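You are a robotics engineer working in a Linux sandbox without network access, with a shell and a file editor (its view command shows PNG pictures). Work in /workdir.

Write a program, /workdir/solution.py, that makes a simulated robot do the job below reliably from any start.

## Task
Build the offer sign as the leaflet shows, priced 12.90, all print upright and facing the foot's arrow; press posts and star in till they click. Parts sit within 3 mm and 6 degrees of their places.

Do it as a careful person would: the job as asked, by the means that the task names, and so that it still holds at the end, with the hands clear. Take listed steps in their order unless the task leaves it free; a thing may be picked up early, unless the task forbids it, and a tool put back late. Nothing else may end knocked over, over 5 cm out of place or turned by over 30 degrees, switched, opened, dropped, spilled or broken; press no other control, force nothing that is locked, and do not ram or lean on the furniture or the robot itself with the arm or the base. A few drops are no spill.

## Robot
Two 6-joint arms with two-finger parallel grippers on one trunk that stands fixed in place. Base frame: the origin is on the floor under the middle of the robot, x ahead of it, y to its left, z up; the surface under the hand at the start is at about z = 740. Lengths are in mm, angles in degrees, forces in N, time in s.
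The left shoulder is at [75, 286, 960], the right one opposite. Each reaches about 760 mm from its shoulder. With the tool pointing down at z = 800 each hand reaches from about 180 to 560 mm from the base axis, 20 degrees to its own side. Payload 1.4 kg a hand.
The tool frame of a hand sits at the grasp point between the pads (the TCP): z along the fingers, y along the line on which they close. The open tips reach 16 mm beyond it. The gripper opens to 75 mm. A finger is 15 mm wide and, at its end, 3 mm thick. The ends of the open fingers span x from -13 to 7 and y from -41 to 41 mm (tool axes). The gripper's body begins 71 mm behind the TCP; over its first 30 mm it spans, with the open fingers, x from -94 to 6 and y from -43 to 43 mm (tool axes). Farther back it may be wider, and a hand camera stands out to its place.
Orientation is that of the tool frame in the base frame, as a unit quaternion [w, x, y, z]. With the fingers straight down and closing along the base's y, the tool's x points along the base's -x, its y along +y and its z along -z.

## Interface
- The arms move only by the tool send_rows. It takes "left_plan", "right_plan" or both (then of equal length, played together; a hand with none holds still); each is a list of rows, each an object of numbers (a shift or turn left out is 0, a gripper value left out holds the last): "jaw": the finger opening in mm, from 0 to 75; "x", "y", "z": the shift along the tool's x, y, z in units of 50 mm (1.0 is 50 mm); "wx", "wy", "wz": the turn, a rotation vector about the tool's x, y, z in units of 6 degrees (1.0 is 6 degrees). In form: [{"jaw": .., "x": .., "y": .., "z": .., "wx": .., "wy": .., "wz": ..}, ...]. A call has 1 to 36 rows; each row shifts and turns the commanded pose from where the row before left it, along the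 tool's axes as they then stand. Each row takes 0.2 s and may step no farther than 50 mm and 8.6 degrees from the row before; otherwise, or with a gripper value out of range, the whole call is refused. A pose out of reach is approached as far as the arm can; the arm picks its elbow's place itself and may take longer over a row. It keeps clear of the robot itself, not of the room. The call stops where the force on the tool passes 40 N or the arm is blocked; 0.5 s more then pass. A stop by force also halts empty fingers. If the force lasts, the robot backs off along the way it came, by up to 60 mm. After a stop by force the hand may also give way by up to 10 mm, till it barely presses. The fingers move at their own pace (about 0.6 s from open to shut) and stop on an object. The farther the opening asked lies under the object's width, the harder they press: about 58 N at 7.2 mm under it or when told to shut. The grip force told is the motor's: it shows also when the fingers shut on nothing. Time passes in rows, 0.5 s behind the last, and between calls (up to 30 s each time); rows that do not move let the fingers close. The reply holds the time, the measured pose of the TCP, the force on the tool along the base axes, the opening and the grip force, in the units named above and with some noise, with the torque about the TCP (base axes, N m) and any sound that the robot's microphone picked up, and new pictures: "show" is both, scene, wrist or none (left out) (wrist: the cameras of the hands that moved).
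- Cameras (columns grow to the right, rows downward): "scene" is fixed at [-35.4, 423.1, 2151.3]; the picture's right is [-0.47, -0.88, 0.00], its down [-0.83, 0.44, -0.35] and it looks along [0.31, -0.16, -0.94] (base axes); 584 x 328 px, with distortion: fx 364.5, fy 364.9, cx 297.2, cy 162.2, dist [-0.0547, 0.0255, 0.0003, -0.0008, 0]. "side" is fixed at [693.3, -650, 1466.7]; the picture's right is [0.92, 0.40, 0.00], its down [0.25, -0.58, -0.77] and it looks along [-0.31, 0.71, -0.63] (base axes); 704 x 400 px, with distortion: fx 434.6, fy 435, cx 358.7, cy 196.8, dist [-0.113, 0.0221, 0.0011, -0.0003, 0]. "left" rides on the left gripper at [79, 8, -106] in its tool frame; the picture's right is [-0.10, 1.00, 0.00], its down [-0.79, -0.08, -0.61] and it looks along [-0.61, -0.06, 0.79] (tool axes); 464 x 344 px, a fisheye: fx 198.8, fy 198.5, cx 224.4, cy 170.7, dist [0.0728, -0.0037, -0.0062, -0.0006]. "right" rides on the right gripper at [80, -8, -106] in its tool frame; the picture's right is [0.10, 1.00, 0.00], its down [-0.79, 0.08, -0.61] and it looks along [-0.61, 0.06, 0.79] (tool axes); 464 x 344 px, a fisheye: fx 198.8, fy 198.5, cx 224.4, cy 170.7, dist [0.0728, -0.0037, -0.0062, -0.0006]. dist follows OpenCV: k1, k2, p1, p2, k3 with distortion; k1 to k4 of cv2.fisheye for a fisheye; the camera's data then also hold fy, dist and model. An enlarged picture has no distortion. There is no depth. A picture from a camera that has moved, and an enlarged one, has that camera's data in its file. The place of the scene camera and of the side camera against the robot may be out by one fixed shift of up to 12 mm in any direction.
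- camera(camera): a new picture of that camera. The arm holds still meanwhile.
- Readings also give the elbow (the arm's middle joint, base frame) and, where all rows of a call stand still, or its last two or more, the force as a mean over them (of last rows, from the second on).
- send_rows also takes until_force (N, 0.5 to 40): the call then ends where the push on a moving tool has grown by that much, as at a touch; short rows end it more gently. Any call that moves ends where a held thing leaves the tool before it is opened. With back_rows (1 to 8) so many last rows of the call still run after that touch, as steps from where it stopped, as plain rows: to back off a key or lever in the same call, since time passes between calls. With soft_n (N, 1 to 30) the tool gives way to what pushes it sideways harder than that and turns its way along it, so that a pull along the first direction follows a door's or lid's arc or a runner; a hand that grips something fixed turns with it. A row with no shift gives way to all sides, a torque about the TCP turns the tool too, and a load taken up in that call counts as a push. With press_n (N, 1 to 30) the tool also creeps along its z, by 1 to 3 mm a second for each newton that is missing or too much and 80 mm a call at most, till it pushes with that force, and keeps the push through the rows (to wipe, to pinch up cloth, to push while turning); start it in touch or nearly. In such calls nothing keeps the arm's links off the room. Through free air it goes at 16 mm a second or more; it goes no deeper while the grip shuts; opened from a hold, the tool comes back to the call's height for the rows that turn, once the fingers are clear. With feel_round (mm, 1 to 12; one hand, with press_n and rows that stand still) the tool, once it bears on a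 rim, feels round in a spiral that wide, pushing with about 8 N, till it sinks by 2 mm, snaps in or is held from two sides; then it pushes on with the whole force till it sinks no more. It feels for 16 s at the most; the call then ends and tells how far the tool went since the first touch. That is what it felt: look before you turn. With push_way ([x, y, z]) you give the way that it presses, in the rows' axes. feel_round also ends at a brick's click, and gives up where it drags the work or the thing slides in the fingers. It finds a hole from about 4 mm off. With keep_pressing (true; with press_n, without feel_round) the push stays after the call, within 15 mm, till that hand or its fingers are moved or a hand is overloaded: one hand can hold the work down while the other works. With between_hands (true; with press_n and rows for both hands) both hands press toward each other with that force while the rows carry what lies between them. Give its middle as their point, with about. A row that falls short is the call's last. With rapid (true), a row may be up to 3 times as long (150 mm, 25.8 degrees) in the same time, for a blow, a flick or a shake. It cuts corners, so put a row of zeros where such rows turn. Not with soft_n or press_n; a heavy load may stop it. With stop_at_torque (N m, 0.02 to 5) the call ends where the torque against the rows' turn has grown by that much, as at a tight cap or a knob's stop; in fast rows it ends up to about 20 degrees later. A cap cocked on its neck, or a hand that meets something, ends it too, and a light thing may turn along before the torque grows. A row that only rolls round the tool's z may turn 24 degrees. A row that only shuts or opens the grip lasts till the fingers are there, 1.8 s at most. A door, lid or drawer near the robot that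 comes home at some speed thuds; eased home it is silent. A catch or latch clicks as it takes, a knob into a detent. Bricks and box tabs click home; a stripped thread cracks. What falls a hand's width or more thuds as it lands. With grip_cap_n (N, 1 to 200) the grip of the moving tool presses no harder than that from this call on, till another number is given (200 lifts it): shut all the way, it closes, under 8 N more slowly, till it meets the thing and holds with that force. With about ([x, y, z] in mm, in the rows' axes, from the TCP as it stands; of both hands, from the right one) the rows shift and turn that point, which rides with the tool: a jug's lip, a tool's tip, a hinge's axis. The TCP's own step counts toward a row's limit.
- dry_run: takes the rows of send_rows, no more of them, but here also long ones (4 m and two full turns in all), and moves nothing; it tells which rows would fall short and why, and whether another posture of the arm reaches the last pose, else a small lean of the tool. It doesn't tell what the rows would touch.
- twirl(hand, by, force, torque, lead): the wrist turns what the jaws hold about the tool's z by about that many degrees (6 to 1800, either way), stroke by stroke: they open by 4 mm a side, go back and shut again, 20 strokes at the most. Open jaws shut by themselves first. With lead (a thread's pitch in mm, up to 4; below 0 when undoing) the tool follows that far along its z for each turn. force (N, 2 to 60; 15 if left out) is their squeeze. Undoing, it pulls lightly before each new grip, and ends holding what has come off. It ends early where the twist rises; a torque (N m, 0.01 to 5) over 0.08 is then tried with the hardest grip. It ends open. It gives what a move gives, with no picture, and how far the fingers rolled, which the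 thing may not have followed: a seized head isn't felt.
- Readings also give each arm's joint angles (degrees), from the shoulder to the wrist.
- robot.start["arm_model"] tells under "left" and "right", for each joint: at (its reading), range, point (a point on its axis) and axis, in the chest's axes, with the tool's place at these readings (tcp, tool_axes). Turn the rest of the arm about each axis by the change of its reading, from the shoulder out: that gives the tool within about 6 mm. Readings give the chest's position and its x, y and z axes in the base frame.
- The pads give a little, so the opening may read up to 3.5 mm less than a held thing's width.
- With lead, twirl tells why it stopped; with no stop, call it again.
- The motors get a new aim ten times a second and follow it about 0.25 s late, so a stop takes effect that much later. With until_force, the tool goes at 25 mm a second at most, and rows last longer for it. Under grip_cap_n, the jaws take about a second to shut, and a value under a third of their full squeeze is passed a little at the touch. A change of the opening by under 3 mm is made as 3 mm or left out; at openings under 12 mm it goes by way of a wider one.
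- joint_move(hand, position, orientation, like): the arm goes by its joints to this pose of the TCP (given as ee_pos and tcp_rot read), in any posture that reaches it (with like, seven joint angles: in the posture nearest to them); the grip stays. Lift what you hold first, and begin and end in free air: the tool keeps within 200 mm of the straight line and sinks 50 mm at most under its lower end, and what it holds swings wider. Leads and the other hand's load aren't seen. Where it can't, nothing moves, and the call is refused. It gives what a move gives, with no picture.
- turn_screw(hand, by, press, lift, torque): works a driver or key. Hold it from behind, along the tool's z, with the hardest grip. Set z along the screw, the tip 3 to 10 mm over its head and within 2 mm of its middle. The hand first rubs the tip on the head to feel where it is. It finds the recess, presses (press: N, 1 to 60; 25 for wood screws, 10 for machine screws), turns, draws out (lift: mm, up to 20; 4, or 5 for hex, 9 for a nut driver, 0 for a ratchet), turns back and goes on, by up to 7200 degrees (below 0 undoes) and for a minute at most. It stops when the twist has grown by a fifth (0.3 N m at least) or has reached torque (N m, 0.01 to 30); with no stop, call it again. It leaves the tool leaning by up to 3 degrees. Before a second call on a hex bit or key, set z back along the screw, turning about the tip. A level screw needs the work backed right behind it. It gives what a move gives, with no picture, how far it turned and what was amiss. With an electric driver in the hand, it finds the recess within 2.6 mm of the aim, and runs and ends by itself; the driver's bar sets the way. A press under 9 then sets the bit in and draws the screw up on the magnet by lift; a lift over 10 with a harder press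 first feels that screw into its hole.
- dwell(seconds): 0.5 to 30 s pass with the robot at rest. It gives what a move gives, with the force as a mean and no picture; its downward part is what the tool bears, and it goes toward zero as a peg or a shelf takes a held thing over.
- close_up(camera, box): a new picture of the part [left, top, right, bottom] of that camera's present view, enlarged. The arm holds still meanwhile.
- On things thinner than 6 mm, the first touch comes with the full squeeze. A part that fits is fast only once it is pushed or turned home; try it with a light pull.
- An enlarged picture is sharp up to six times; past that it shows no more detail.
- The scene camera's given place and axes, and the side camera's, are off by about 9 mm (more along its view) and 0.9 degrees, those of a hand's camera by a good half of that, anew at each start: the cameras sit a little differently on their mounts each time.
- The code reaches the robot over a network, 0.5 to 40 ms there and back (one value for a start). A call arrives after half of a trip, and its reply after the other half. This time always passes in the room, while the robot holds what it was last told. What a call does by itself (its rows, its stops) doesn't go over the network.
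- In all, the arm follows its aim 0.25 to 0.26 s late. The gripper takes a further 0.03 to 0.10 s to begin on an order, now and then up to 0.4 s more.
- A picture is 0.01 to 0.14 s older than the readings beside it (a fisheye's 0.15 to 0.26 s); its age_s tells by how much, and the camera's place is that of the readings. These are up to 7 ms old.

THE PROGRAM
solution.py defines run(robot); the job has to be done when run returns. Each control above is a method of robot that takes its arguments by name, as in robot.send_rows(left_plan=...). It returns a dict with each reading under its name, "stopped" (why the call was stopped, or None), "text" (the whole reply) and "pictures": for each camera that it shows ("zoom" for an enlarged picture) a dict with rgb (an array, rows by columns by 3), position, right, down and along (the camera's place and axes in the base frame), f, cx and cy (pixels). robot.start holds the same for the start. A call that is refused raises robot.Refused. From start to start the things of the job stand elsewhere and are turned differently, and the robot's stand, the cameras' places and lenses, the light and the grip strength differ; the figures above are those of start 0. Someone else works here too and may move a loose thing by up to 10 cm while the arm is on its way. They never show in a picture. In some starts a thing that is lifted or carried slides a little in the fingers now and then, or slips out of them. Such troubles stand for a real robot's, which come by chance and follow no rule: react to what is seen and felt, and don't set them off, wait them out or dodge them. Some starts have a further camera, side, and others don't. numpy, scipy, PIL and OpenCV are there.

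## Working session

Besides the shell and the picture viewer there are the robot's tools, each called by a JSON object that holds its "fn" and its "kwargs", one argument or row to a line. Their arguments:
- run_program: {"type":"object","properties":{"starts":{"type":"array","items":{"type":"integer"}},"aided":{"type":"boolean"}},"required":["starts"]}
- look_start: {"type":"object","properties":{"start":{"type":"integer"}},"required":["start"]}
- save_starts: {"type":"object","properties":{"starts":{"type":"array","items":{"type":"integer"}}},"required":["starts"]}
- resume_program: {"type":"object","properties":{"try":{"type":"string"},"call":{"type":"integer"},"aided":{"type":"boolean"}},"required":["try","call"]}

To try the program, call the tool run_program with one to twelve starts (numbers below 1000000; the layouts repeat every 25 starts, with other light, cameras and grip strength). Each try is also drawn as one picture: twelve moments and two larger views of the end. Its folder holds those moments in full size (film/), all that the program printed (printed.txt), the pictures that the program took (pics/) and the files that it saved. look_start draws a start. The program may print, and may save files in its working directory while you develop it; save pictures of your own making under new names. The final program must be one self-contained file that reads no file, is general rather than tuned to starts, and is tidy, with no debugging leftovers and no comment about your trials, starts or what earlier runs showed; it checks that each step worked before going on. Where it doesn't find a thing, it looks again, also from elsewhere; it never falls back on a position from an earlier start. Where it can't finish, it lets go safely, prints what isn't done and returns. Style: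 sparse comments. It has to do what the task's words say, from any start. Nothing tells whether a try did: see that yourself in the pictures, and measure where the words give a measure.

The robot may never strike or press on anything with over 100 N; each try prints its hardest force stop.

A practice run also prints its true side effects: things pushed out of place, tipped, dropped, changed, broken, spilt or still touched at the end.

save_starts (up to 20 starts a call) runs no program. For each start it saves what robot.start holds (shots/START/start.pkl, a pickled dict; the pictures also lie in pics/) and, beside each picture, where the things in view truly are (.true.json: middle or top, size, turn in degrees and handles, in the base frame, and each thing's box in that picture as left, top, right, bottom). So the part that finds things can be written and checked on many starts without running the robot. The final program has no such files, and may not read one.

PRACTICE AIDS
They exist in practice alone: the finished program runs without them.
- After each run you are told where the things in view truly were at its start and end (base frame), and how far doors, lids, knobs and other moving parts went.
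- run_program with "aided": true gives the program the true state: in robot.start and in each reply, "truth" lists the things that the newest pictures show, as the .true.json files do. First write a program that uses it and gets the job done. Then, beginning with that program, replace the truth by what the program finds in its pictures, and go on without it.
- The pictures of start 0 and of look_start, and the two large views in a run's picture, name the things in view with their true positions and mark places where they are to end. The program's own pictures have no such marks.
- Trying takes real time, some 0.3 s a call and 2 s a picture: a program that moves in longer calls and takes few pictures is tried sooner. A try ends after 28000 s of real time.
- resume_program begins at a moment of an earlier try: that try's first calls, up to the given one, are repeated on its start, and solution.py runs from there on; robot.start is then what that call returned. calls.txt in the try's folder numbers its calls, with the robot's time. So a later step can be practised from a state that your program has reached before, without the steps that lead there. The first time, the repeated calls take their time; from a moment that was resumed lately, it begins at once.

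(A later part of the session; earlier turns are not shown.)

```bash
cd /workdir; ls runs/061_start266 | tail -30; ls runs/061_start266/film; cat src/g_plan.py
```

```text
o_176_tour_right.jpg
o_177_tour_right.jpg
o_178_tour_right.jpg
o_179_tour_right.jpg
o_180_tour_left.jpg
o_181_tour_left.jpg
o_182_tour_left.jpg
o_183_found_left.jpg
o_184_found_left.jpg
o_185_found_left.jpg
o_186_stock_scene.jpg
o_187_stock_scene.jpg
o_188_stock_scene.jpg
o_189_tour_left.jpg
o_190_tour_left.jpg
o_191_tour_left.jpg
o_192_tour_left.jpg
o_193_tour_right.jpg
o_194_tour_right.jpg
o_195_tour_right.jpg
o_196_tour_right.jpg
o_197_tour_left.jpg
o_198_tour_left.jpg
o_199_tour_left.jpg
o_200_found_left.jpg
o_201_found_left.jpg
o_202_found_left.jpg
pics
printed.txt
solution.py
00_0s.png
01_40s.png
02_78s.png
03_129s.png
04_211s.png
05_324s.png
06_511s.png
07_711s.png
08_933s.png
09_1102s.png
10_1319s.png
11_1482s.png
# ---------------------------------------------------------------- how to take each part and bring it to its seat

PAD = np.array([-1.0, 0, 8])
SPARE = 18
CLICK_FORCE = 23


def grips(xs, zs, pitches, yaws=(0, 180)):
    """Hand poses, in a part's axes, that bring the middle of the pads to these places."""
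    return many(lambda x, z, pitch, yaw: tool((x, 0, z), yaw, pitch) @ shift(*-PAD), xs, zs, pitches, yaws)


def edge_grips(xs, z):
    """Those that close on a part's top and bottom."""
    return shift(z=z) @ turn(x=90) @ grips(xs, [0], ACROSS + 90)


def width_in(grip, size):
    return float(np.round(np.abs(grip[:3, 1]) @ size))


def slant(G):
    """How far the fingers point from straight down."""
    return np.arccos(np.clip(-G[..., 2, 2], -1, 1)) / DEG


def turns(shape, *vectors):
    return [turn(*v, about=shape.boxes[0][0]) for v in ((0, 0, 0), *vectors)]


class Kind(NamedTuple):
    grips: np.ndarray  # those that it can be put in with
    spare: np.ndarray  # others, for a part that has fallen
    turns: list  # that leave its outline much the same
    size: tuple  # between the pads, along each axis
    end: tuple  # half sizes of the end that enters
    lean: tuple  # how far one corner of that end is dipped to lead the way, along x and y
    aside: tuple  # how far from the walls that corner is set down
    rolls: tuple  # how far askew the fingers may take it, if it stands out of reach otherwise
    weight: float
    clicks: bool = False
    jams: bool = False  # whether it slides down the posts' grooves


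ROLLS, YAWS, FLIPS = (0, -3, 3, -6, 6, -9, 9, -13, 13), (0, 90, 180, 270), 180 * np.eye(3)
ACROSS, BELOW = np.r_[-120:-59:15, 60:121:15], (150, 180, 210)
POST_KIND = Kind(
    grips([0], (70, 95, 120, 145, 172), (0, 15, 30, 45, 58, 70, 82), YAWS),
    grips([0], (45, 70, 95, 120, 145), np.r_[-135:-44:15, 90:136:15], YAWS),
    turns(POST, FLIPS[0], (0, 0, 90), (127.279, 127.279, 0)), (24, 18, 0), (12, 9), (6, 8), (4, 4), (0,), 1.6, True)
SLAT_KIND = Kind(
    grips((-60, -50, -40, -20, 0, 20, 40, 50, 60), [32], range(-40, 41, 10)),
    np.r_[edge_grips((-60, 0, 60), 21), grips((-60, 0, 60), [10], BELOW), grips((-88, 88), [21], ACROSS)],
    turns(NAME, *FLIPS), (0, 5, 42), (99.5, 0), (2.5, 0), (2.5, 0), ROLLS, 0.5, jams=True)
CASSETTE_KIND = SLAT_KIND._replace(
    grips=np.r_[grips(range(-10, 31, 5), [14], range(-15, 16, 5), [180]), grips(range(-30, 11, 5), [14], range(-15, 16, 5), [0])],
    spare=np.r_[edge_grips(POCKETS, 11), grips((-45, 45), [10], BELOW)], turns=turns(CASSETTE, FLIPS[2]), size=(0, 18, 22), weight=0.9)
TILE_KIND = Kind(
    grips((-7, 0, 7), [58.5], (-35, -25, -12, 0, 12, 20, 25, 32)),
    np.r_[grips([0], (10, 32, 54), ACROSS, (90, 270)), grips([0], [5.5], BELOW), grips((-11, 11), (12, 52), ACROSS)],
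    turns(TILE, *FLIPS), (38, 5, 0), (19, 2.5), (3, 12), (2.6, 2.6), ROLLS, 0.1)
RAIL_KIND = Kind(
    grips((-30, 0, 30), [12.5], range(-30, 31, 10)),
    np.r_[edge_grips((-70, -35, 0, 35, 70), 9), grips((-60, 0, 60), [6], BELOW), grips((-60, 60), [12.5], (-30, 0, 30))],
    turns(RAIL, (90, 0, 0), FLIPS[0], (-90, 0, 0)), (0, 22, 18), (0, 0), (0, 0), (0, 0), range(-28, 29, 4), 1.0)
STAR_KIND = Kind(
    grips([0], (52, 64), range(-60, 61, 10)),
    np.r_[grips([0], [7], ACROSS, (90, 270)), grips([0], [8], BELOW), grips((-20, 20), [STAR_MIDDLE], ACROSS)],
    turns(STAR), (30, 5, 0), (15, 2.5), (5, 12), (4, 2.6), ROLLS, 0.2, True)


def pinches(shape, grip):
    """Whether the ends of the pads still lie on a part."""
    P = apply(grip, [(x, 0, z) for x in (-6, -1, 4) for z in (13.2, 8)])
    boxes = [(middle, half + 15 * np.abs(grip[:3, 1])) for middle, half in shape.boxes if half.max() > 10]
    return box_gap(P, np.eye(4), boxes).min() < 0


def leaned(kind, corner, height, aside=1.0, lean=1.0):
    """A part's pose over the mouth that it enters, with the leading corner at this height."""
    (x, y), (along, across) = corner * kind.aside * aside, corner * kind.lean * lean
    return shift(-x, -y, height) @ turn(-across, along, about=np.r_[corner * kind.end, 0])


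def ease(degrees):
    """The worth of being this far from the joints' limits."""
    return np.where(degrees < -1, -np.inf, np.minimum(degrees, 14) / 2 - 1.5 * np.maximum(4 - degrees, 0))


def leeway(gap):
    """The worth of a gap round the hand."""
    return np.where(gap < 1, -np.inf, np.minimum(gap, 10) / 2 - np.maximum(4 - gap, 0))


def backed(G, distance, along_fingers):
    return G @ shift(z=-distance) if along_fingers else shift(z=distance) @ G


def clear_of(thing, G, least, along_fingers):
    """The hand backed from G till the thing is no longer between its fingers."""
    poses = np.array([backed(G, distance, along_fingers) for distance in range(least, 130, 10)])
    return poses[np.argmax(np.r_[hand_gaps(poses[:-1], 0, [thing]) > 8, True])]


def hidden(M, kind, G, things):
    """The share of a part's end that these things hide from the camera of the hand at G."""
    eye = apply(G, (80, 0, -106))
    d = apply(M, [(x * kind.end[0], y, z) for x in (-0.8, 0, 0.8) for y in (-4, 4) for z in (8, 20)]) - eye
    length = np.linalg.norm(d, axis=1)
    return np.mean(cast(eye, d / length[:, None], things)[0] < length - 12)


class Way(NamedTuple):
    merit: float
    arm: Arm
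    index: int  # of the grip
    take: np.ndarray  # the hand in the part's axes as it takes it
    grip: np.ndarray  # and as it holds it
    seat: np.ndarray  # the part in the foot's axes
    corner: np.ndarray
    short: float  # how far over the seat the hand has to stop


class Step:
    """One part's place in the sign, and every way in which a hand can put it there."""

    def __init__(self, part, kind, seats, mouth, built, mark=None):
        self.part, self.kind, self.depth, self.built, self.mark = part, kind, mouth - seats[0][2, 3], built, mark
        self.sideways, self.way, self.entered, self.done = kind is POST_KIND, None, False, False
        self.rise, self.push, self.misses, self.pressed = 36 if self.sideways else 28, 0.3, 0, 0
        corners = np.array(list(itertools.product(*[(-1.0, 1.0) if lean else (0.0,) for lean in kind.lean])))
        self.lane = [(0, 40 if kind.clicks else 25)]
        if kind is TILE_KIND:  # it comes down clear of its neighbour, and leads with the corner by the ear or the decimal point
            x = seats[0][0, 3]
            corners = corners[corners[:, 0] == np.sign(x) * np.sign(abs(x) - 45)]
            self.lane = [(-np.sign(x) * 6, height) for height in (62, 24)]
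        alone = [Frame('part', flat(0, 0, 0, TABLE + 300), part.shape)]
        heights = np.r_[0:60:3, 60:self.depth:10]
        self.rows, self.keys, self.values = [], [], []
        for index, grip in enumerate(kind.grips):
            width = width_in(grip, kind.size)
            own = hand_gaps(alone[0].pose @ grip, width + 12, alone, 12.5)
            for seat in seats if own >= 2 else ():
                S = flat(0, 0, 0) @ seat
                others = [f for f in built if f.shape is not part.shape or norm((f.pose - S)[:3, 3]) > 1]
                lowered = many(lambda z: S @ shift(z=z) @ grip, heights[heights <= self.depth])
                down = np.minimum(hand_gaps(lowered, width + 12, others), hand_gaps(lowered, width, others))
                first = np.flatnonzero(np.r_[True, down < min(down[-1], 4)])[-1]
                if down[-1] < 1 or heights[first] > (54 if self.depth > 100 else 0):
                    continue
                for corner in corners:
                    keys = np.array([S @ shift(x, 0, self.depth) @ leaned(kind, corner, z) @ grip for x, z in (self.lane[0], (0, -3))]
                                    + [S @ shift(z=heights[first]) @ grip])
                    gap = min(hand_gaps(keys, width, others).min(), down[first:].min(), own + 2)
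                    self.rows.append((index, seat, corner, heights[first]))
                    self.keys.append(shift(z=-TABLE) @ keys)
                    self.values.append(leeway(gap) - (heights[first] / 19) ** 2 - 8 * hidden(keys[1] @ inv(grip), kind, keys[1], others))
        self.keys, self.allowed = np.array(self.keys), np.ones(len(self.rows), bool)
        self.indices, self.seats = (np.array([row[k] for row in self.rows]) for k in (0, 1))
        pads, pitches = spread(kind.grips, PAD[None])[:, 0], slant(kind.grips)
        self.values = self.values - (0.03 * pitches + 0.03 * np.abs(pads[:, 0]) + 0.03 * pads[:, 2])[self.indices]

    def corner(self):
        """The part's corner that leads the way."""
        return np.r_[self.way.corner * self.kind.end, 0]

    def takes(self, cell, arm, things):
        """For each grip, how well this arm can take the part where it stands, and the hand's pose for it."""
        kind, here, worth = self.kind, self.part.pose, np.full(len(self.kind.grips), -np.inf)
        if self.part.parent in cell.hands():
            worth[self.way.index:self.way.index + 1] = 12 if arm.held is self.part else -np.inf
            return worth, kind.grips
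        rolls = np.array([0] if self.entered else kind.rolls)
        takes = np.array([[turn(x=roll, about=apply(grip, PAD)) @ grip for roll in rolls] for grip in kind.grips])
        G = here @ takes
        q = arm.posture(np.stack([G, backed(G, self.rise, self.sideways), shift(z=self.rise) @ G], axis=2))
        merit = ease(room(q).min(-1) + 3) - (0.15 * abs(rolls) if kind is RAIL_KIND else 0.5 * abs(rolls) + 0.05 * rolls ** 2)
        best = merit.argmax(1)
        for k in np.unique(self.indices):
            for r in np.argsort(-merit[k])[:5]:
                if merit[k, r] + 5 > worth[k]:
                    gap = cell.clearance(arm, q[k, r], width_in(kind.grips[k], kind.size) + SPARE, things=things, alone=True).min()
                    if merit[k, r] + leeway(gap) > worth[k]:
                        worth[k], best[k] = merit[k, r] + leeway(gap), r
        return worth, takes[np.arange(len(best)), best]

    def merits(self, arm, taking, feet):
        """For each pose of the foot, the merit of each row."""
        static = self.values + taking[self.indices]
        merits, rows = np.full((len(feet), len(static)), -np.inf), np.flatnonzero(np.isfinite(static) & self.allowed)
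        for k in range(0, len(feet) if len(rows) else 0, 100):
            q = arm.posture(feet[k:k + 100, None, None] @ self.keys[rows][:, 2 * self.entered::2])
            merits[k:k + 100, rows] = static[rows] + ease(room(q).min(-1))
            if self.kind.clicks:
                lack = np.maximum(CLICK_FORCE - arm.strength(q[:, :, -1], (feet[k:k + 100, None] @ self.seats[rows])[..., :3, 3]), 0)
                merits[k:k + 100, rows] -= lack ** 2 if self.entered else np.minimum(lack, 2)
        return merits

    def best(self, cell, foot, offers, things, crowded=False):
        """The best way that is also clear of these things, given each arm's takes; or None.

        crowded: the takes have yet to be checked against the sign."""
        best = None
        into_sign = flat(0, 0, 0) @ inv(foot)
        for arm, (taking, takes) in offers.items():
            taking, k = taking.copy(), np.flatnonzero(np.isfinite(taking))
            if crowded and len(k) and norm((self.part.pose - foot)[:2, 3]) < 450:
                P, r = arm.balls(arm.posture(self.part.pose @ takes[k]), 40)
                taking[k] += leeway(gaps(apply(into_sign, P), r, self.built, 30, 0) / 2.5) - 5
            merits = self.merits(arm, taking, foot[None])[0]
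            for k in np.argsort(-merits)[:40]:
                if merits[k] + 5 > (best.merit if best else -np.inf):
                    index, seat, corner, short = self.rows[k]
                    q = arm.posture(foot @ self.keys[k][2 * self.entered:])
                    P, r = arm.balls(q)
                    links = gaps(apply(into_sign, P[:, r > 35]), r[r > 35], self.built)
                    merit = merits[k] + leeway(min(cell.clearance(arm, q, 30, things=things, alone=True).min() / 2.5, links.min()))
                    if self.entered and self.kind.clicks:
                        merit -= 20 * (arm.stand_gap(q + arm.strain(-20 * EZ, (foot @ seat)[:3, 3], q=q))[0] < -5)
                    if merit > (best.merit if best else -np.inf):
                        best = Way(merit, arm, index, takes[index], self.kind.grips[index], seat, corner, short)
        return best


class Relay:
    """Every grip on a step's part, and the ways from one to another by passing it between the hands."""

    def __init__(self, cell, step):
        self.cell, self.step, kind = cell, step, step.kind
        self.holds = np.r_[kind.grips, kind.spare]
        self.widths = np.array([width_in(hold, kind.size) for hold in self.holds])
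        alone = Frame('part', shift(z=2000), step.part.shape)
        own = np.array([hand_gaps(alone.pose @ hold, width + SPARE, [alone]) for hold, width in zip(self.holds, self.widths)])
        off_middle = np.linalg.norm(spread(self.holds, PAD[None])[:, 0] - middle_of(alone.shape), axis=1)
        self.sound = leeway(2 * own) - 5 - 0.03 * kind.weight * off_middle
        balls = [hand_beads(width + SPARE)[::4] for width in self.widths]
        self.balls = [np.c_[apply(hold, b[:, :3]), b[:, 3]] for hold, b in zip(self.holds, balls)]
        self.all_balls, self.starts = np.concatenate(self.balls), np.cumsum([0] + [len(b) for b in balls[:-1]])
        passes = np.array([self.passes(b) for b in self.balls])
        things = cell.without(step.part, *cell.family(cell.foot))
        direct = {arm: np.full(len(self.holds), -np.inf) for arm in cell.arms}
        for arm, k in itertools.product(cell.arms, np.unique(step.indices)):
            taking = np.where(np.arange(len(kind.grips)) == k, 12, -np.inf)
            way = step.best(cell, cell.foot.pose, {arm: (taking, kind.grips)}, things)
            direct[arm][k] = way.merit if way else -np.inf
        self.direct = self.values = direct
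        for _ in range(3):
            self.values = {arm: np.maximum(direct[arm], (passes + self.values[cell.other(arm)]).max(1) - 25) for arm in cell.arms}

    def passes(self, balls):
        """The worth of each grip for one hand while the other fills these balls."""
        between = (cdist(balls[:, :3], self.all_balls[:, :3]) - balls[:, 3:]).min(0) - self.all_balls[:, 3]
< truncated lines 295-339 >
...40, things=cell.without(part), alone=True).min()
                total = merit[i, j] + leeway(between / 4) + leeway(gap / 4)
                if total > best[0]:
                    best = total, q[i, 0], Way(total, taker, ks[j], self.holds[ks[j]], self.holds[ks[j]], None, None, 0)
        return best[1:] if best[2] else None


def tips_on(spot, *lean):
    return tool(spot, *lean) @ shift(1, 0, -16)


def best_push(cell, part):
    """The arm and its touch that best press down the higher end of a part between the posts, or None."""
    high, top = np.sign((inv(cell.foot.pose) @ part.pose)[2, 0]), 2 * part.shape.boxes[0][0][2]
    leans = np.array(list(itertools.product((15, 30, 45, 60), (75, 90, 105, 255, 270, 285), range(-30, 46, 15), range(-30, 31, 10))))
    touches, options = np.array([tips_on((high * x, 0, top), *lean) for x, *lean in leans]), []
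    for arm in cell.arms:
        q = arm.posture(np.stack([shift(z=z) @ part.pose @ touches for z in (0, 40)], axis=1))
        merit = ease(room(q).min(1)) + leans[:, 0] / 15 - np.abs(leans[:, 2:]).sum(1) / 15
        ks = np.flatnonzero(np.isfinite(merit))
        for k in ks[np.argsort(-merit[ks])[:400]]:
            gap = cell.clearance(arm, q[k], 0, things=cell.without(part), alone=True).min()
            options.append((merit[k] + 2 * leeway(gap / 2), arm, touches[k]))
    merit, *best = max(options, key=lambda option: option[0], default=(-np.inf,))
    log('== push', merit, best and (best[0].side, delta(tips_on((0, 0, top), 90), best[1])))
    return best if np.isfinite(merit) else None


def best_raking(cell, part, holds):
    """The arm, its touch on a fallen part's top, and the shift that best bring the part into the open and within reach."""
    things, body, count = cell.without(part), apply(part.pose, filling(part.shape) + middle_of(part.shape)), 16000
    moves = many(lambda length, yaw: length * turn(z=yaw)[:3, 0], (30, 55, 85, 120, 160), range(0, 360, 15))
    gap = look_up(ground(things + [STAND], cell.table, -10), body + many(lambda t: t * moves[:, None], np.linspace(0, 1, 9)))
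    gap = np.minimum(gap, 45).min(-1) + np.minimum(gap, 0).mean(-1)
    takes = np.array([G for G in laid(part.shape, part.pose) @ holds if G[2, 2] < -0.8])
    takes = many(lambda move: shift(*move) @ takes, moves)
    reach = np.min([np.linalg.norm((body.mean(0) + moves - arm.base[:3, 3])[:, :2], axis=1) for arm in cell.arms], axis=0)
    gain = gap[-1] + 3 * np.max([np.minimum(room(arm.posture(takes)), 10).max(1) for arm in cell.arms], axis=0)
    gain -= 0.2 * np.maximum(reach - 480, 0) + 0.05 * np.linalg.norm(moves, axis=1)
    gain[np.any(gap < np.minimum(gap[0], 6) - 3, axis=0)] = -np.inf
    above = body.mean(0) + 5000 * EZ
    rays = (body[:, None] + around((0, 0, 0), 3) - above).reshape(-1, 3) / 5000
    tops = above[2] - np.minimum(cast(above, rays, [part])[0], 1e4).reshape(len(body), -1) * -rays[::6, 2:]
    spots = np.c_[body[:, :2], tops.max(1)][(tops.min(1) > TABLE) & (np.ptp(tops, axis=1) < 7) | (np.arange(len(body)) == body[:, 2].argmax())]
    spots, k = cell.rng.choice(spots, count), cell.rng.choice(np.argsort(-gain)[:40], count)
    leans = cell.rng.uniform((0, -45, -45), (360, 48, 45), (count, 3))
    G = np.array([tips_on(spot, *lean) for spot, lean in zip(spots, leans)])
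    path, options = np.repeat(G[:, None], 7, axis=1), []
    path[..., :3, 3] += np.array([0, 0, 0.25, 0.5, 0.75, 1, 1])[:, None] * moves[k, None] + np.outer([40, 3, 3, 3, 3, 3, 40], EZ)
    worth = gain[k] / 3 - np.abs(leans[:, 1:]).sum(1) / 15 - np.linalg.norm(spots - body.mean(0), axis=1) / 10
    worth[np.min([hand_gaps(path[:, n], 0, things, 7) for n in (0, 1, 3, 5)], axis=0) < 1] = -np.inf
    for arm in cell.arms:
        q = arm.posture(path)
        merit = worth + ease(room(q).min(1))
        options += [(merit[n] + leeway(cell.clearance(arm, q[n], 0, things=things, alone=True).min()), arm, n)
                    for n in np.argsort(-merit)[:60]]
    merit, arm, n = max(options, key=lambda option: option[0])
    if not np.isfinite(merit):
        raise Trouble(f'no hand can get at the {part.name}')
    log('== rake', arm.side, merit, moves[k[n]], leans[n], gain[k[n]], spots[n] - body.mean(0))
    return arm, inv(part.pose) @ G[n], moves[k[n]]


# ---------------------------------------------------------------- sliding the foot to where both arms can work on it

FOOT_FRICTION, BLOCK_FRICTION = 11.5, 2.5
SOLE = np.array(list(itertools.product(span(105, 5), span(30, 3), [0])))


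class Handle(NamedTuple):
    thing: Frame
    grip: np.ndarray  # in that thing's axes
    on_foot: np.ndarray  # in the axes of what is slid
    width: float
    sideways: bool
    worth: float


def handles(cell, foot, posts):
    """The grips by which the foot can be slid: on an empty socket, or low on one of these fast posts."""
    found, sign = [], cell.family(foot)[1:]
    for grip, roll in itertools.product(grips((-SOCKET_X, SOCKET_X), [22.5], (-12, 0, 12, 24, 35, 45, 53), (0, 90, 180, 270)), (0, -9, 9)):
        rolled = turn(*roll * cross(grip[:3, 1], EZ), about=apply(grip, PAD)) @ grip
        found.append(Handle(foot, rolled, rolled, width_in(grip, (36, 30, 0)), False, 0.2 if roll else 1 + 0.1 * min(0.95, -grip[2, 2])))
    for post, grip in itertools.product(posts, grips([0], (55, 75), (45, 58, 70), (0, 90, 180, 270))):
        found.append(Handle(post, grip, inv(foot.pose) @ post.pose @ grip, width_in(grip, POST_KIND.size), True, 0.3))
    return [h for h in found if hand_gaps(np.array([backed(foot.pose @ h.on_foot, back, h.sideways) for back in (0, 20, 40)]),
                                          h.width + SPARE, sign).min() > 2]


def footprint(shape):
    half = shape.boxes[0][1]
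    x, y = np.meshgrid(span(half[0], 2 + int(half[0] / 8)), span(half[1], 2 + int(half[1] / 8)))
    edge = (np.abs(x) == half[0]) | (np.abs(y) == half[1]) | (half[1] > 20) & (np.abs(x) % 40 < 8)
    return np.c_[x[edge], y[edge], np.zeros(edge.sum())]


def ground(things, table, overhang):
    """A map of the table that tells how far off the nearest of these things is, or the edge and an overhang."""
    P = np.c_[GRID.reshape(-1, 2), np.full(GRID[..., 0].size, TABLE + 9)]
    distances = [box_gap(P, t.pose, t.shape.boxes[:1]) for t in things if t.parent is None]
    return np.min(distances + [inset(table, P) + overhang], axis=0).reshape(GRID.shape[:2])


def ground_gaps(poses, shape, distances):
    """The room round a thing that lies in each of these poses."""
    return look_up(distances, spread(poses, footprint(shape))).min(-1)


def flats(places):
    poses = spin(2, places[:, 2])
    poses[:, :2, 3], poses[:, 2, 3] = places[:, :2], TABLE
    return poses


def planar(M):
    return np.r_[M[:2, 3], yaw_of(M)]


def effort(a, b):
    return np.hypot(np.linalg.norm((a - b)[..., :2], axis=-1), 2.0 * wrap(a - b)[..., 2])


def slide(*places):
    """Poses along straight stretches between places on the table."""
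    path = [places[0]]
    for goal in places[1:]:
        d = np.r_[(goal - path[-1])[:2], wrap(goal[2] - path[-1][2])]
        path += list(path[-1] + d * np.linspace(0, 1, int(effort(goal, path[-1]) / 8) + 2)[1:, None])
    return flats(np.array(path))


def sliding_strain(arm, q, F, onward, friction=FOOT_FRICTION):
    """The joints' lead that overcomes a thing's friction on its way from one pose to the next."""
    P = apply(F, SOLE)
    v = apply(onward, SOLE) - P
    forces = friction * v / (np.linalg.norm(v, axis=1)[:, None] + 1e-6) / len(P)
    return arm.strain(forces.sum(0), F[:3, 3], cross(P - F[:3, 3], forces).sum(0) / 1000, q)


def best_stroke(cell, path, handles, things):
    """The arm and handle that take the foot farthest along a path, and how far."""
    best = (0, None, None, 0)
    for arm, handle in itertools.product([arm for arm in cell.arms if not arm.held], handles):
        q = arm.posture(np.r_[[backed(path[0] @ handle.on_foot, 40, handle.sideways)], path @ handle.on_foot])
        count, q = np.argmin(np.r_[room(q[1:]) > np.minimum(np.arange(len(path)), 3), False]) * (room(q[0]) > -4), q[1:]
        if count > 1 and count * handle.worth > best[0]:
            aims = q[:count - 1] + [sliding_strain(arm, *a) for a in zip(q[:count - 1], path, path[1:])]
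            gap = cell.clearance(arm, q[:count], handle.width + 20, things=things, alone=True)
            free = (room(aims) > -5) & (arm.stand_gap(aims) > 0)
            count = np.argmin(np.r_[np.r_[True, free] & (gap > 6), False])
            if count > 1 and count * handle.worth > best[0]:
                best = (count * handle.worth, arm, handle, count)
    return best[1:]


def can_slide(cell, path, handles, things):
    for _ in range(5):
        count = best_stroke(cell, path, handles, things)[2]
        if count == len(path) or count < 4:
            return count == len(path)
        path = path[count - 2:]
    return False


class Floor:
    """The places that the foot can be slid to, the first being where it is, and the way to each."""

    def __init__(self, cell, handles, things):
        start = planar(cell.foot.pose)
        self.distances = ground(things + [STAND], cell.table, 50)
        places = np.r_[[start], list(itertools.product(np.arange(260, 790, 17.5), np.arange(-300, 320, 17.5), range(0, 360, 10)))]
        gap = ground_gaps(flats(places), FOOT, self.distances)
        clear = gap > np.minimum(gap[0] - 4 + effort(places, start) / 16, 15)
        places, gap = places[clear], gap[clear]
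        feet = flats(places)
        holds = sum(room(arm.posture(feet @ h.on_foot)) > 6 for arm in cell.arms if not arm.held for h in handles if h.worth > 0.25)
        toll = 1 + np.maximum(40 - gap, 0) / 20 + 3 / (holds + 0.1)
        tree = KDTree(np.c_[places[:, :2], feet[:, :2, 0] * 2 / DEG])
        graph = tree.sparse_distance_matrix(tree, 33, output_type='coo_matrix')
        graph.data *= toll[graph.col]
        self.places, self.gap = places, gap
        self.length, self.previous = dijkstra(graph.tocsr(), indices=0, return_predecessors=True)

    def path(self, goal):
        nodes, corners = [goal], [0]
        while nodes[0]:
            nodes.insert(0, self.previous[nodes[0]])
        while len(nodes) > 1:
            for k in range(len(nodes) - 1, 0, -1):
                gap = ground_gaps(slide(*self.places[[nodes[0], nodes[k]]]), FOOT, self.distances)
                if gap.min() > min(self.gap[nodes[:k + 1]].min() - 3, 25):
                    break
            nodes = nodes[k:]
            corners.append(nodes[0])
        return slide(*self.places[corners])


def want(merit, enough):
    return np.clip(enough - merit, 0, 60) ** 2 / 6


class Outlook:
    """How hard the steps that are left would be with the foot at one place or another."""

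    def __init__(self, cell, loose):
        self.cell, self.steps, self.known = cell, cell.undone(), {}
        self.gone = cell.family(cell.foot) + loose
        self.posts, self.options = [step for step in self.steps if step.kind is POST_KIND], [None]
        if len(self.posts) == 2 and not self.posts[0].entered:
            parts = [step.part for step in self.posts]
            self.options = list(itertools.product([parts] if any(arm.held for arm in cell.arms) else [parts, parts[::-1]], (1, -1)))

    def share_out(self, option):
        """Settles which post comes first, and on which side."""
        for step, part, sign in zip(self.posts, option[0], (1, -1)) if option else ():
            step.part, step.allowed = part, step.seats[:, 0, 3] * sign * option[1] > 0

    def offers(self, step):
        """Each arm's takes for a step, the things that are still in the way by then, and whether the sign may be."""
        if (step, step.part) not in self.known:
            things = self.cell.without(*self.gone, *[s.part for s in self.steps[:self.steps.index(step) + 1]])
            stays = step.part not in self.gone + [arm.held for arm in self.cell.arms]
            self.known[step, step.part] = {arm: step.takes(self.cell, arm, things) for arm in self.cell.arms}, things, stays
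        return self.known[step, step.part]

    def stages(self, step):
        """Putting a part in, and pressing it home, each with its offers."""
        offers, things, stays = self.offers(step)
        if not step.entered:
            yield step, offers, things, stays
        if step.entered or step.kind.clicks:
            later = copy.copy(step)
            later.entered = True
            yield later, {arm: (np.full(len(takes), 12.0), takes) for arm, (_, takes) in offers.items()}, things, False

    def rough(self, step, feet):
        return sum(want(np.max([stage.merits(arm, taking, feet).max(1) for arm, (taking, _) in offers.items()], axis=0), 18)
                   for stage, offers, *_ in self.stages(step))

    def exact(self, step, feet):
        ways = [[stage.best(self.cell, F, *rest) for F in feet] for stage, *rest in self.stages(step)]
        return want(np.array([[way.merit if way else -np.inf for way in row] for row in ways]), 23).sum(0)

    def total(self, rate, feet, loss):
        """Adds the steps' losses to those given, the next step's counting most; shares out the posts to suit the first place."""
        def add(loss, step):
            alive = np.argsort(loss)[:min(np.sum(loss < loss.min() + 700), 600 if step.kind is POST_KIND else len(loss))]
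            more = np.full(len(feet), np.inf)
            more[alive] = rate(step, feet[alive])
            return loss + (np.maximum(more, 4 * more - 300) if step is self.steps[0] else more)

        loss = functools.reduce(add, self.steps[len(self.posts):], loss)
        either = []
        for option in self.options:
            self.share_out(option)
            either.append(functools.reduce(add, self.posts, loss))
        self.share_out(self.options[np.argmin(either, axis=0)[0]])
        return np.min(either, axis=0)

    def better_path(self, handles, things):
        """The way to a place that is better for the foot by more than the trouble of getting there, or None."""
        floor = Floor(self.cell, handles, things)
        feet = flats(floor.places)
        gap = ground_gaps(feet, FOOT, ground(things, self.cell.table, 20))
        cost = 6 + 0.025 * floor.length + 0.05 * np.maximum(60 - gap, 0) + np.where((gap < 15) | (feet[:, 0, 3] > 560), np.inf, 0)
        cost[effort(floor.places, floor.places[0]) < 15] = np.inf
        loss, order = self.total(self.rough, feet, cost), []
        for k in np.argsort(loss)[:min(np.isfinite(loss).sum(), 2000)]:
            if len(order) < 30 and np.all(effort(floor.places[order], floor.places[k]) > 24):
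                order.append(k)
        order, cost[0] = [0] + order, 0
        for k in np.argsort(self.total(self.exact, feet[order], cost[order])):
            if order[k] == 0:
                return None
            path = floor.path(order[k])
            if can_slide(self.cell, path, handles, things):
                return path
```

```bash
cd /workdir; python3 mont.py v/m.png 2 1.0 runs/061_start266/film/11_1482s.png runs/061_start266/o_200_found_left.jpg runs/061_start266/o_201_found_left.jpg runs/061_start266/o_202_found_left.jpg; sed -n 290,342p src/g_plan.py
```

```text
        q = np.stack([q, giver.posture(H @ shift(z=-50))], axis=1)
        merit = value[ks] + ease(room(Q).min(-1) - 4) + (ease(room(q).min(-1) - 4) - 0.015 * (H[:, 2, 3] - TABLE))[:, None]
        best = (-np.inf, None, None)
        for i, j in zip(*np.unravel_index(np.argsort(-merit, axis=None)[:400], merit.shape)):
            if merit[i, j] + 10 > best[0]:
                (P, r), (S, s) = giver.balls(q[i], shoulder=True), taker.balls(Q[i, j], 40, shoulder=True)
                between = min(apart(P[:, r > 30], r[r > 30], S, s).min(), apart(S[:, s > 30], s[s > 30], P, r).min())
                gap = cell.clearance(taker, Q[i, j], 40, things=cell.without(part), alone=True).min()
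                total = merit[i, j] + leeway(between / 4) + leeway(gap / 4)
                if total > best[0]:
                    best = total, q[i, 0], Way(total, taker, ks[j], self.holds[ks[j]], self.holds[ks[j]], None, None, 0)
        return best[1:] if best[2] else None


def tips_on(spot, *lean):
    return tool(spot, *lean) @ shift(1, 0, -16)


def best_push(cell, part):
    """The arm and its touch that best press down the higher end of a part between the posts, or None."""
    high, top = np.sign((inv(cell.foot.pose) @ part.pose)[2, 0]), 2 * part.shape.boxes[0][0][2]
    leans = np.array(list(itertools.product((15, 30, 45, 60), (75, 90, 105, 255, 270, 285), range(-30, 46, 15), range(-30, 31, 10))))
    touches, options = np.array([tips_on((high * x, 0, top), *lean) for x, *lean in leans]), []
    for arm in cell.arms:
        q = arm.posture(np.stack([shift(z=z) @ part.pose @ touches for z in (0, 40)], axis=1))
        merit = ease(room(q).min(1)) + leans[:, 0] / 15 - np.abs(leans[:, 2:]).sum(1) / 15
        ks = np.flatnonzero(np.isfinite(merit))
        for k in ks[np.argsort(-merit[ks])[:400]]:
            gap = cell.clearance(arm, q[k], 0, things=cell.without(part), alone=True).min()
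            options.append((merit[k] + 2 * leeway(gap / 2), arm, touches[k]))
    merit, *best = max(options, key=lambda option: option[0], default=(-np.inf,))
    log('== push', merit, best and (best[0].side, delta(tips_on((0, 0, top), 90), best[1])))
    return best if np.isfinite(merit) else None


def best_raking(cell, part, holds):
    """The arm, its touch on a fallen part's top, and the shift that best bring the part into the open and within reach."""
    things, body, count = cell.without(part), apply(part.pose, filling(part.shape) + middle_of(part.shape)), 16000
    moves = many(lambda length, yaw: length * turn(z=yaw)[:3, 0], (30, 55, 85, 120, 160), range(0, 360, 15))
    gap = look_up(ground(things + [STAND], cell.table, -10), body + many(lambda t: t * moves[:, None], np.linspace(0, 1, 9)))
    gap = np.minimum(gap, 45).min(-1) + np.minimum(gap, 0).mean(-1)
    takes = np.array([G for G in laid(part.shape, part.pose) @ holds if G[2, 2] < -0.8])
    takes = many(lambda move: shift(*move) @ takes, moves)
    reach = np.min([np.linalg.norm((body.mean(0) + moves - arm.base[:3, 3])[:, :2], axis=1) for arm in cell.arms], axis=0)
    gain = gap[-1] + 3 * np.max([np.minimum(room(arm.posture(takes)), 10).max(1) for arm in cell.arms], axis=0)
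    gain -= 0.2 * np.maximum(reach - 480, 0) + 0.05 * np.linalg.norm(moves, axis=1)
    gain[np.any(gap < np.minimum(gap[0], 6) - 3, axis=0)] = -np.inf
    above = body.mean(0) + 5000 * EZ
    rays = (body[:, None] + around((0, 0, 0), 3) - above).reshape(-1, 3) / 5000
    tops = above[2] - np.minimum(cast(above, rays, [part])[0], 1e4).reshape(len(body), -1) * -rays[::6, 2:]
    spots = np.c_[body[:, :2], tops.max(1)][(tops.min(1) > TABLE) & (np.ptp(tops, axis=1) < 7) | (np.arange(len(body)) == body[:, 2].argmax())]
    spots, k = cell.rng.choice(spots, count), cell.rng.choice(np.argsort(-gain)[:40], count)
    leans = cell.rng.uniform((0, -45, -45), (360, 48, 45), (count, 3))
```

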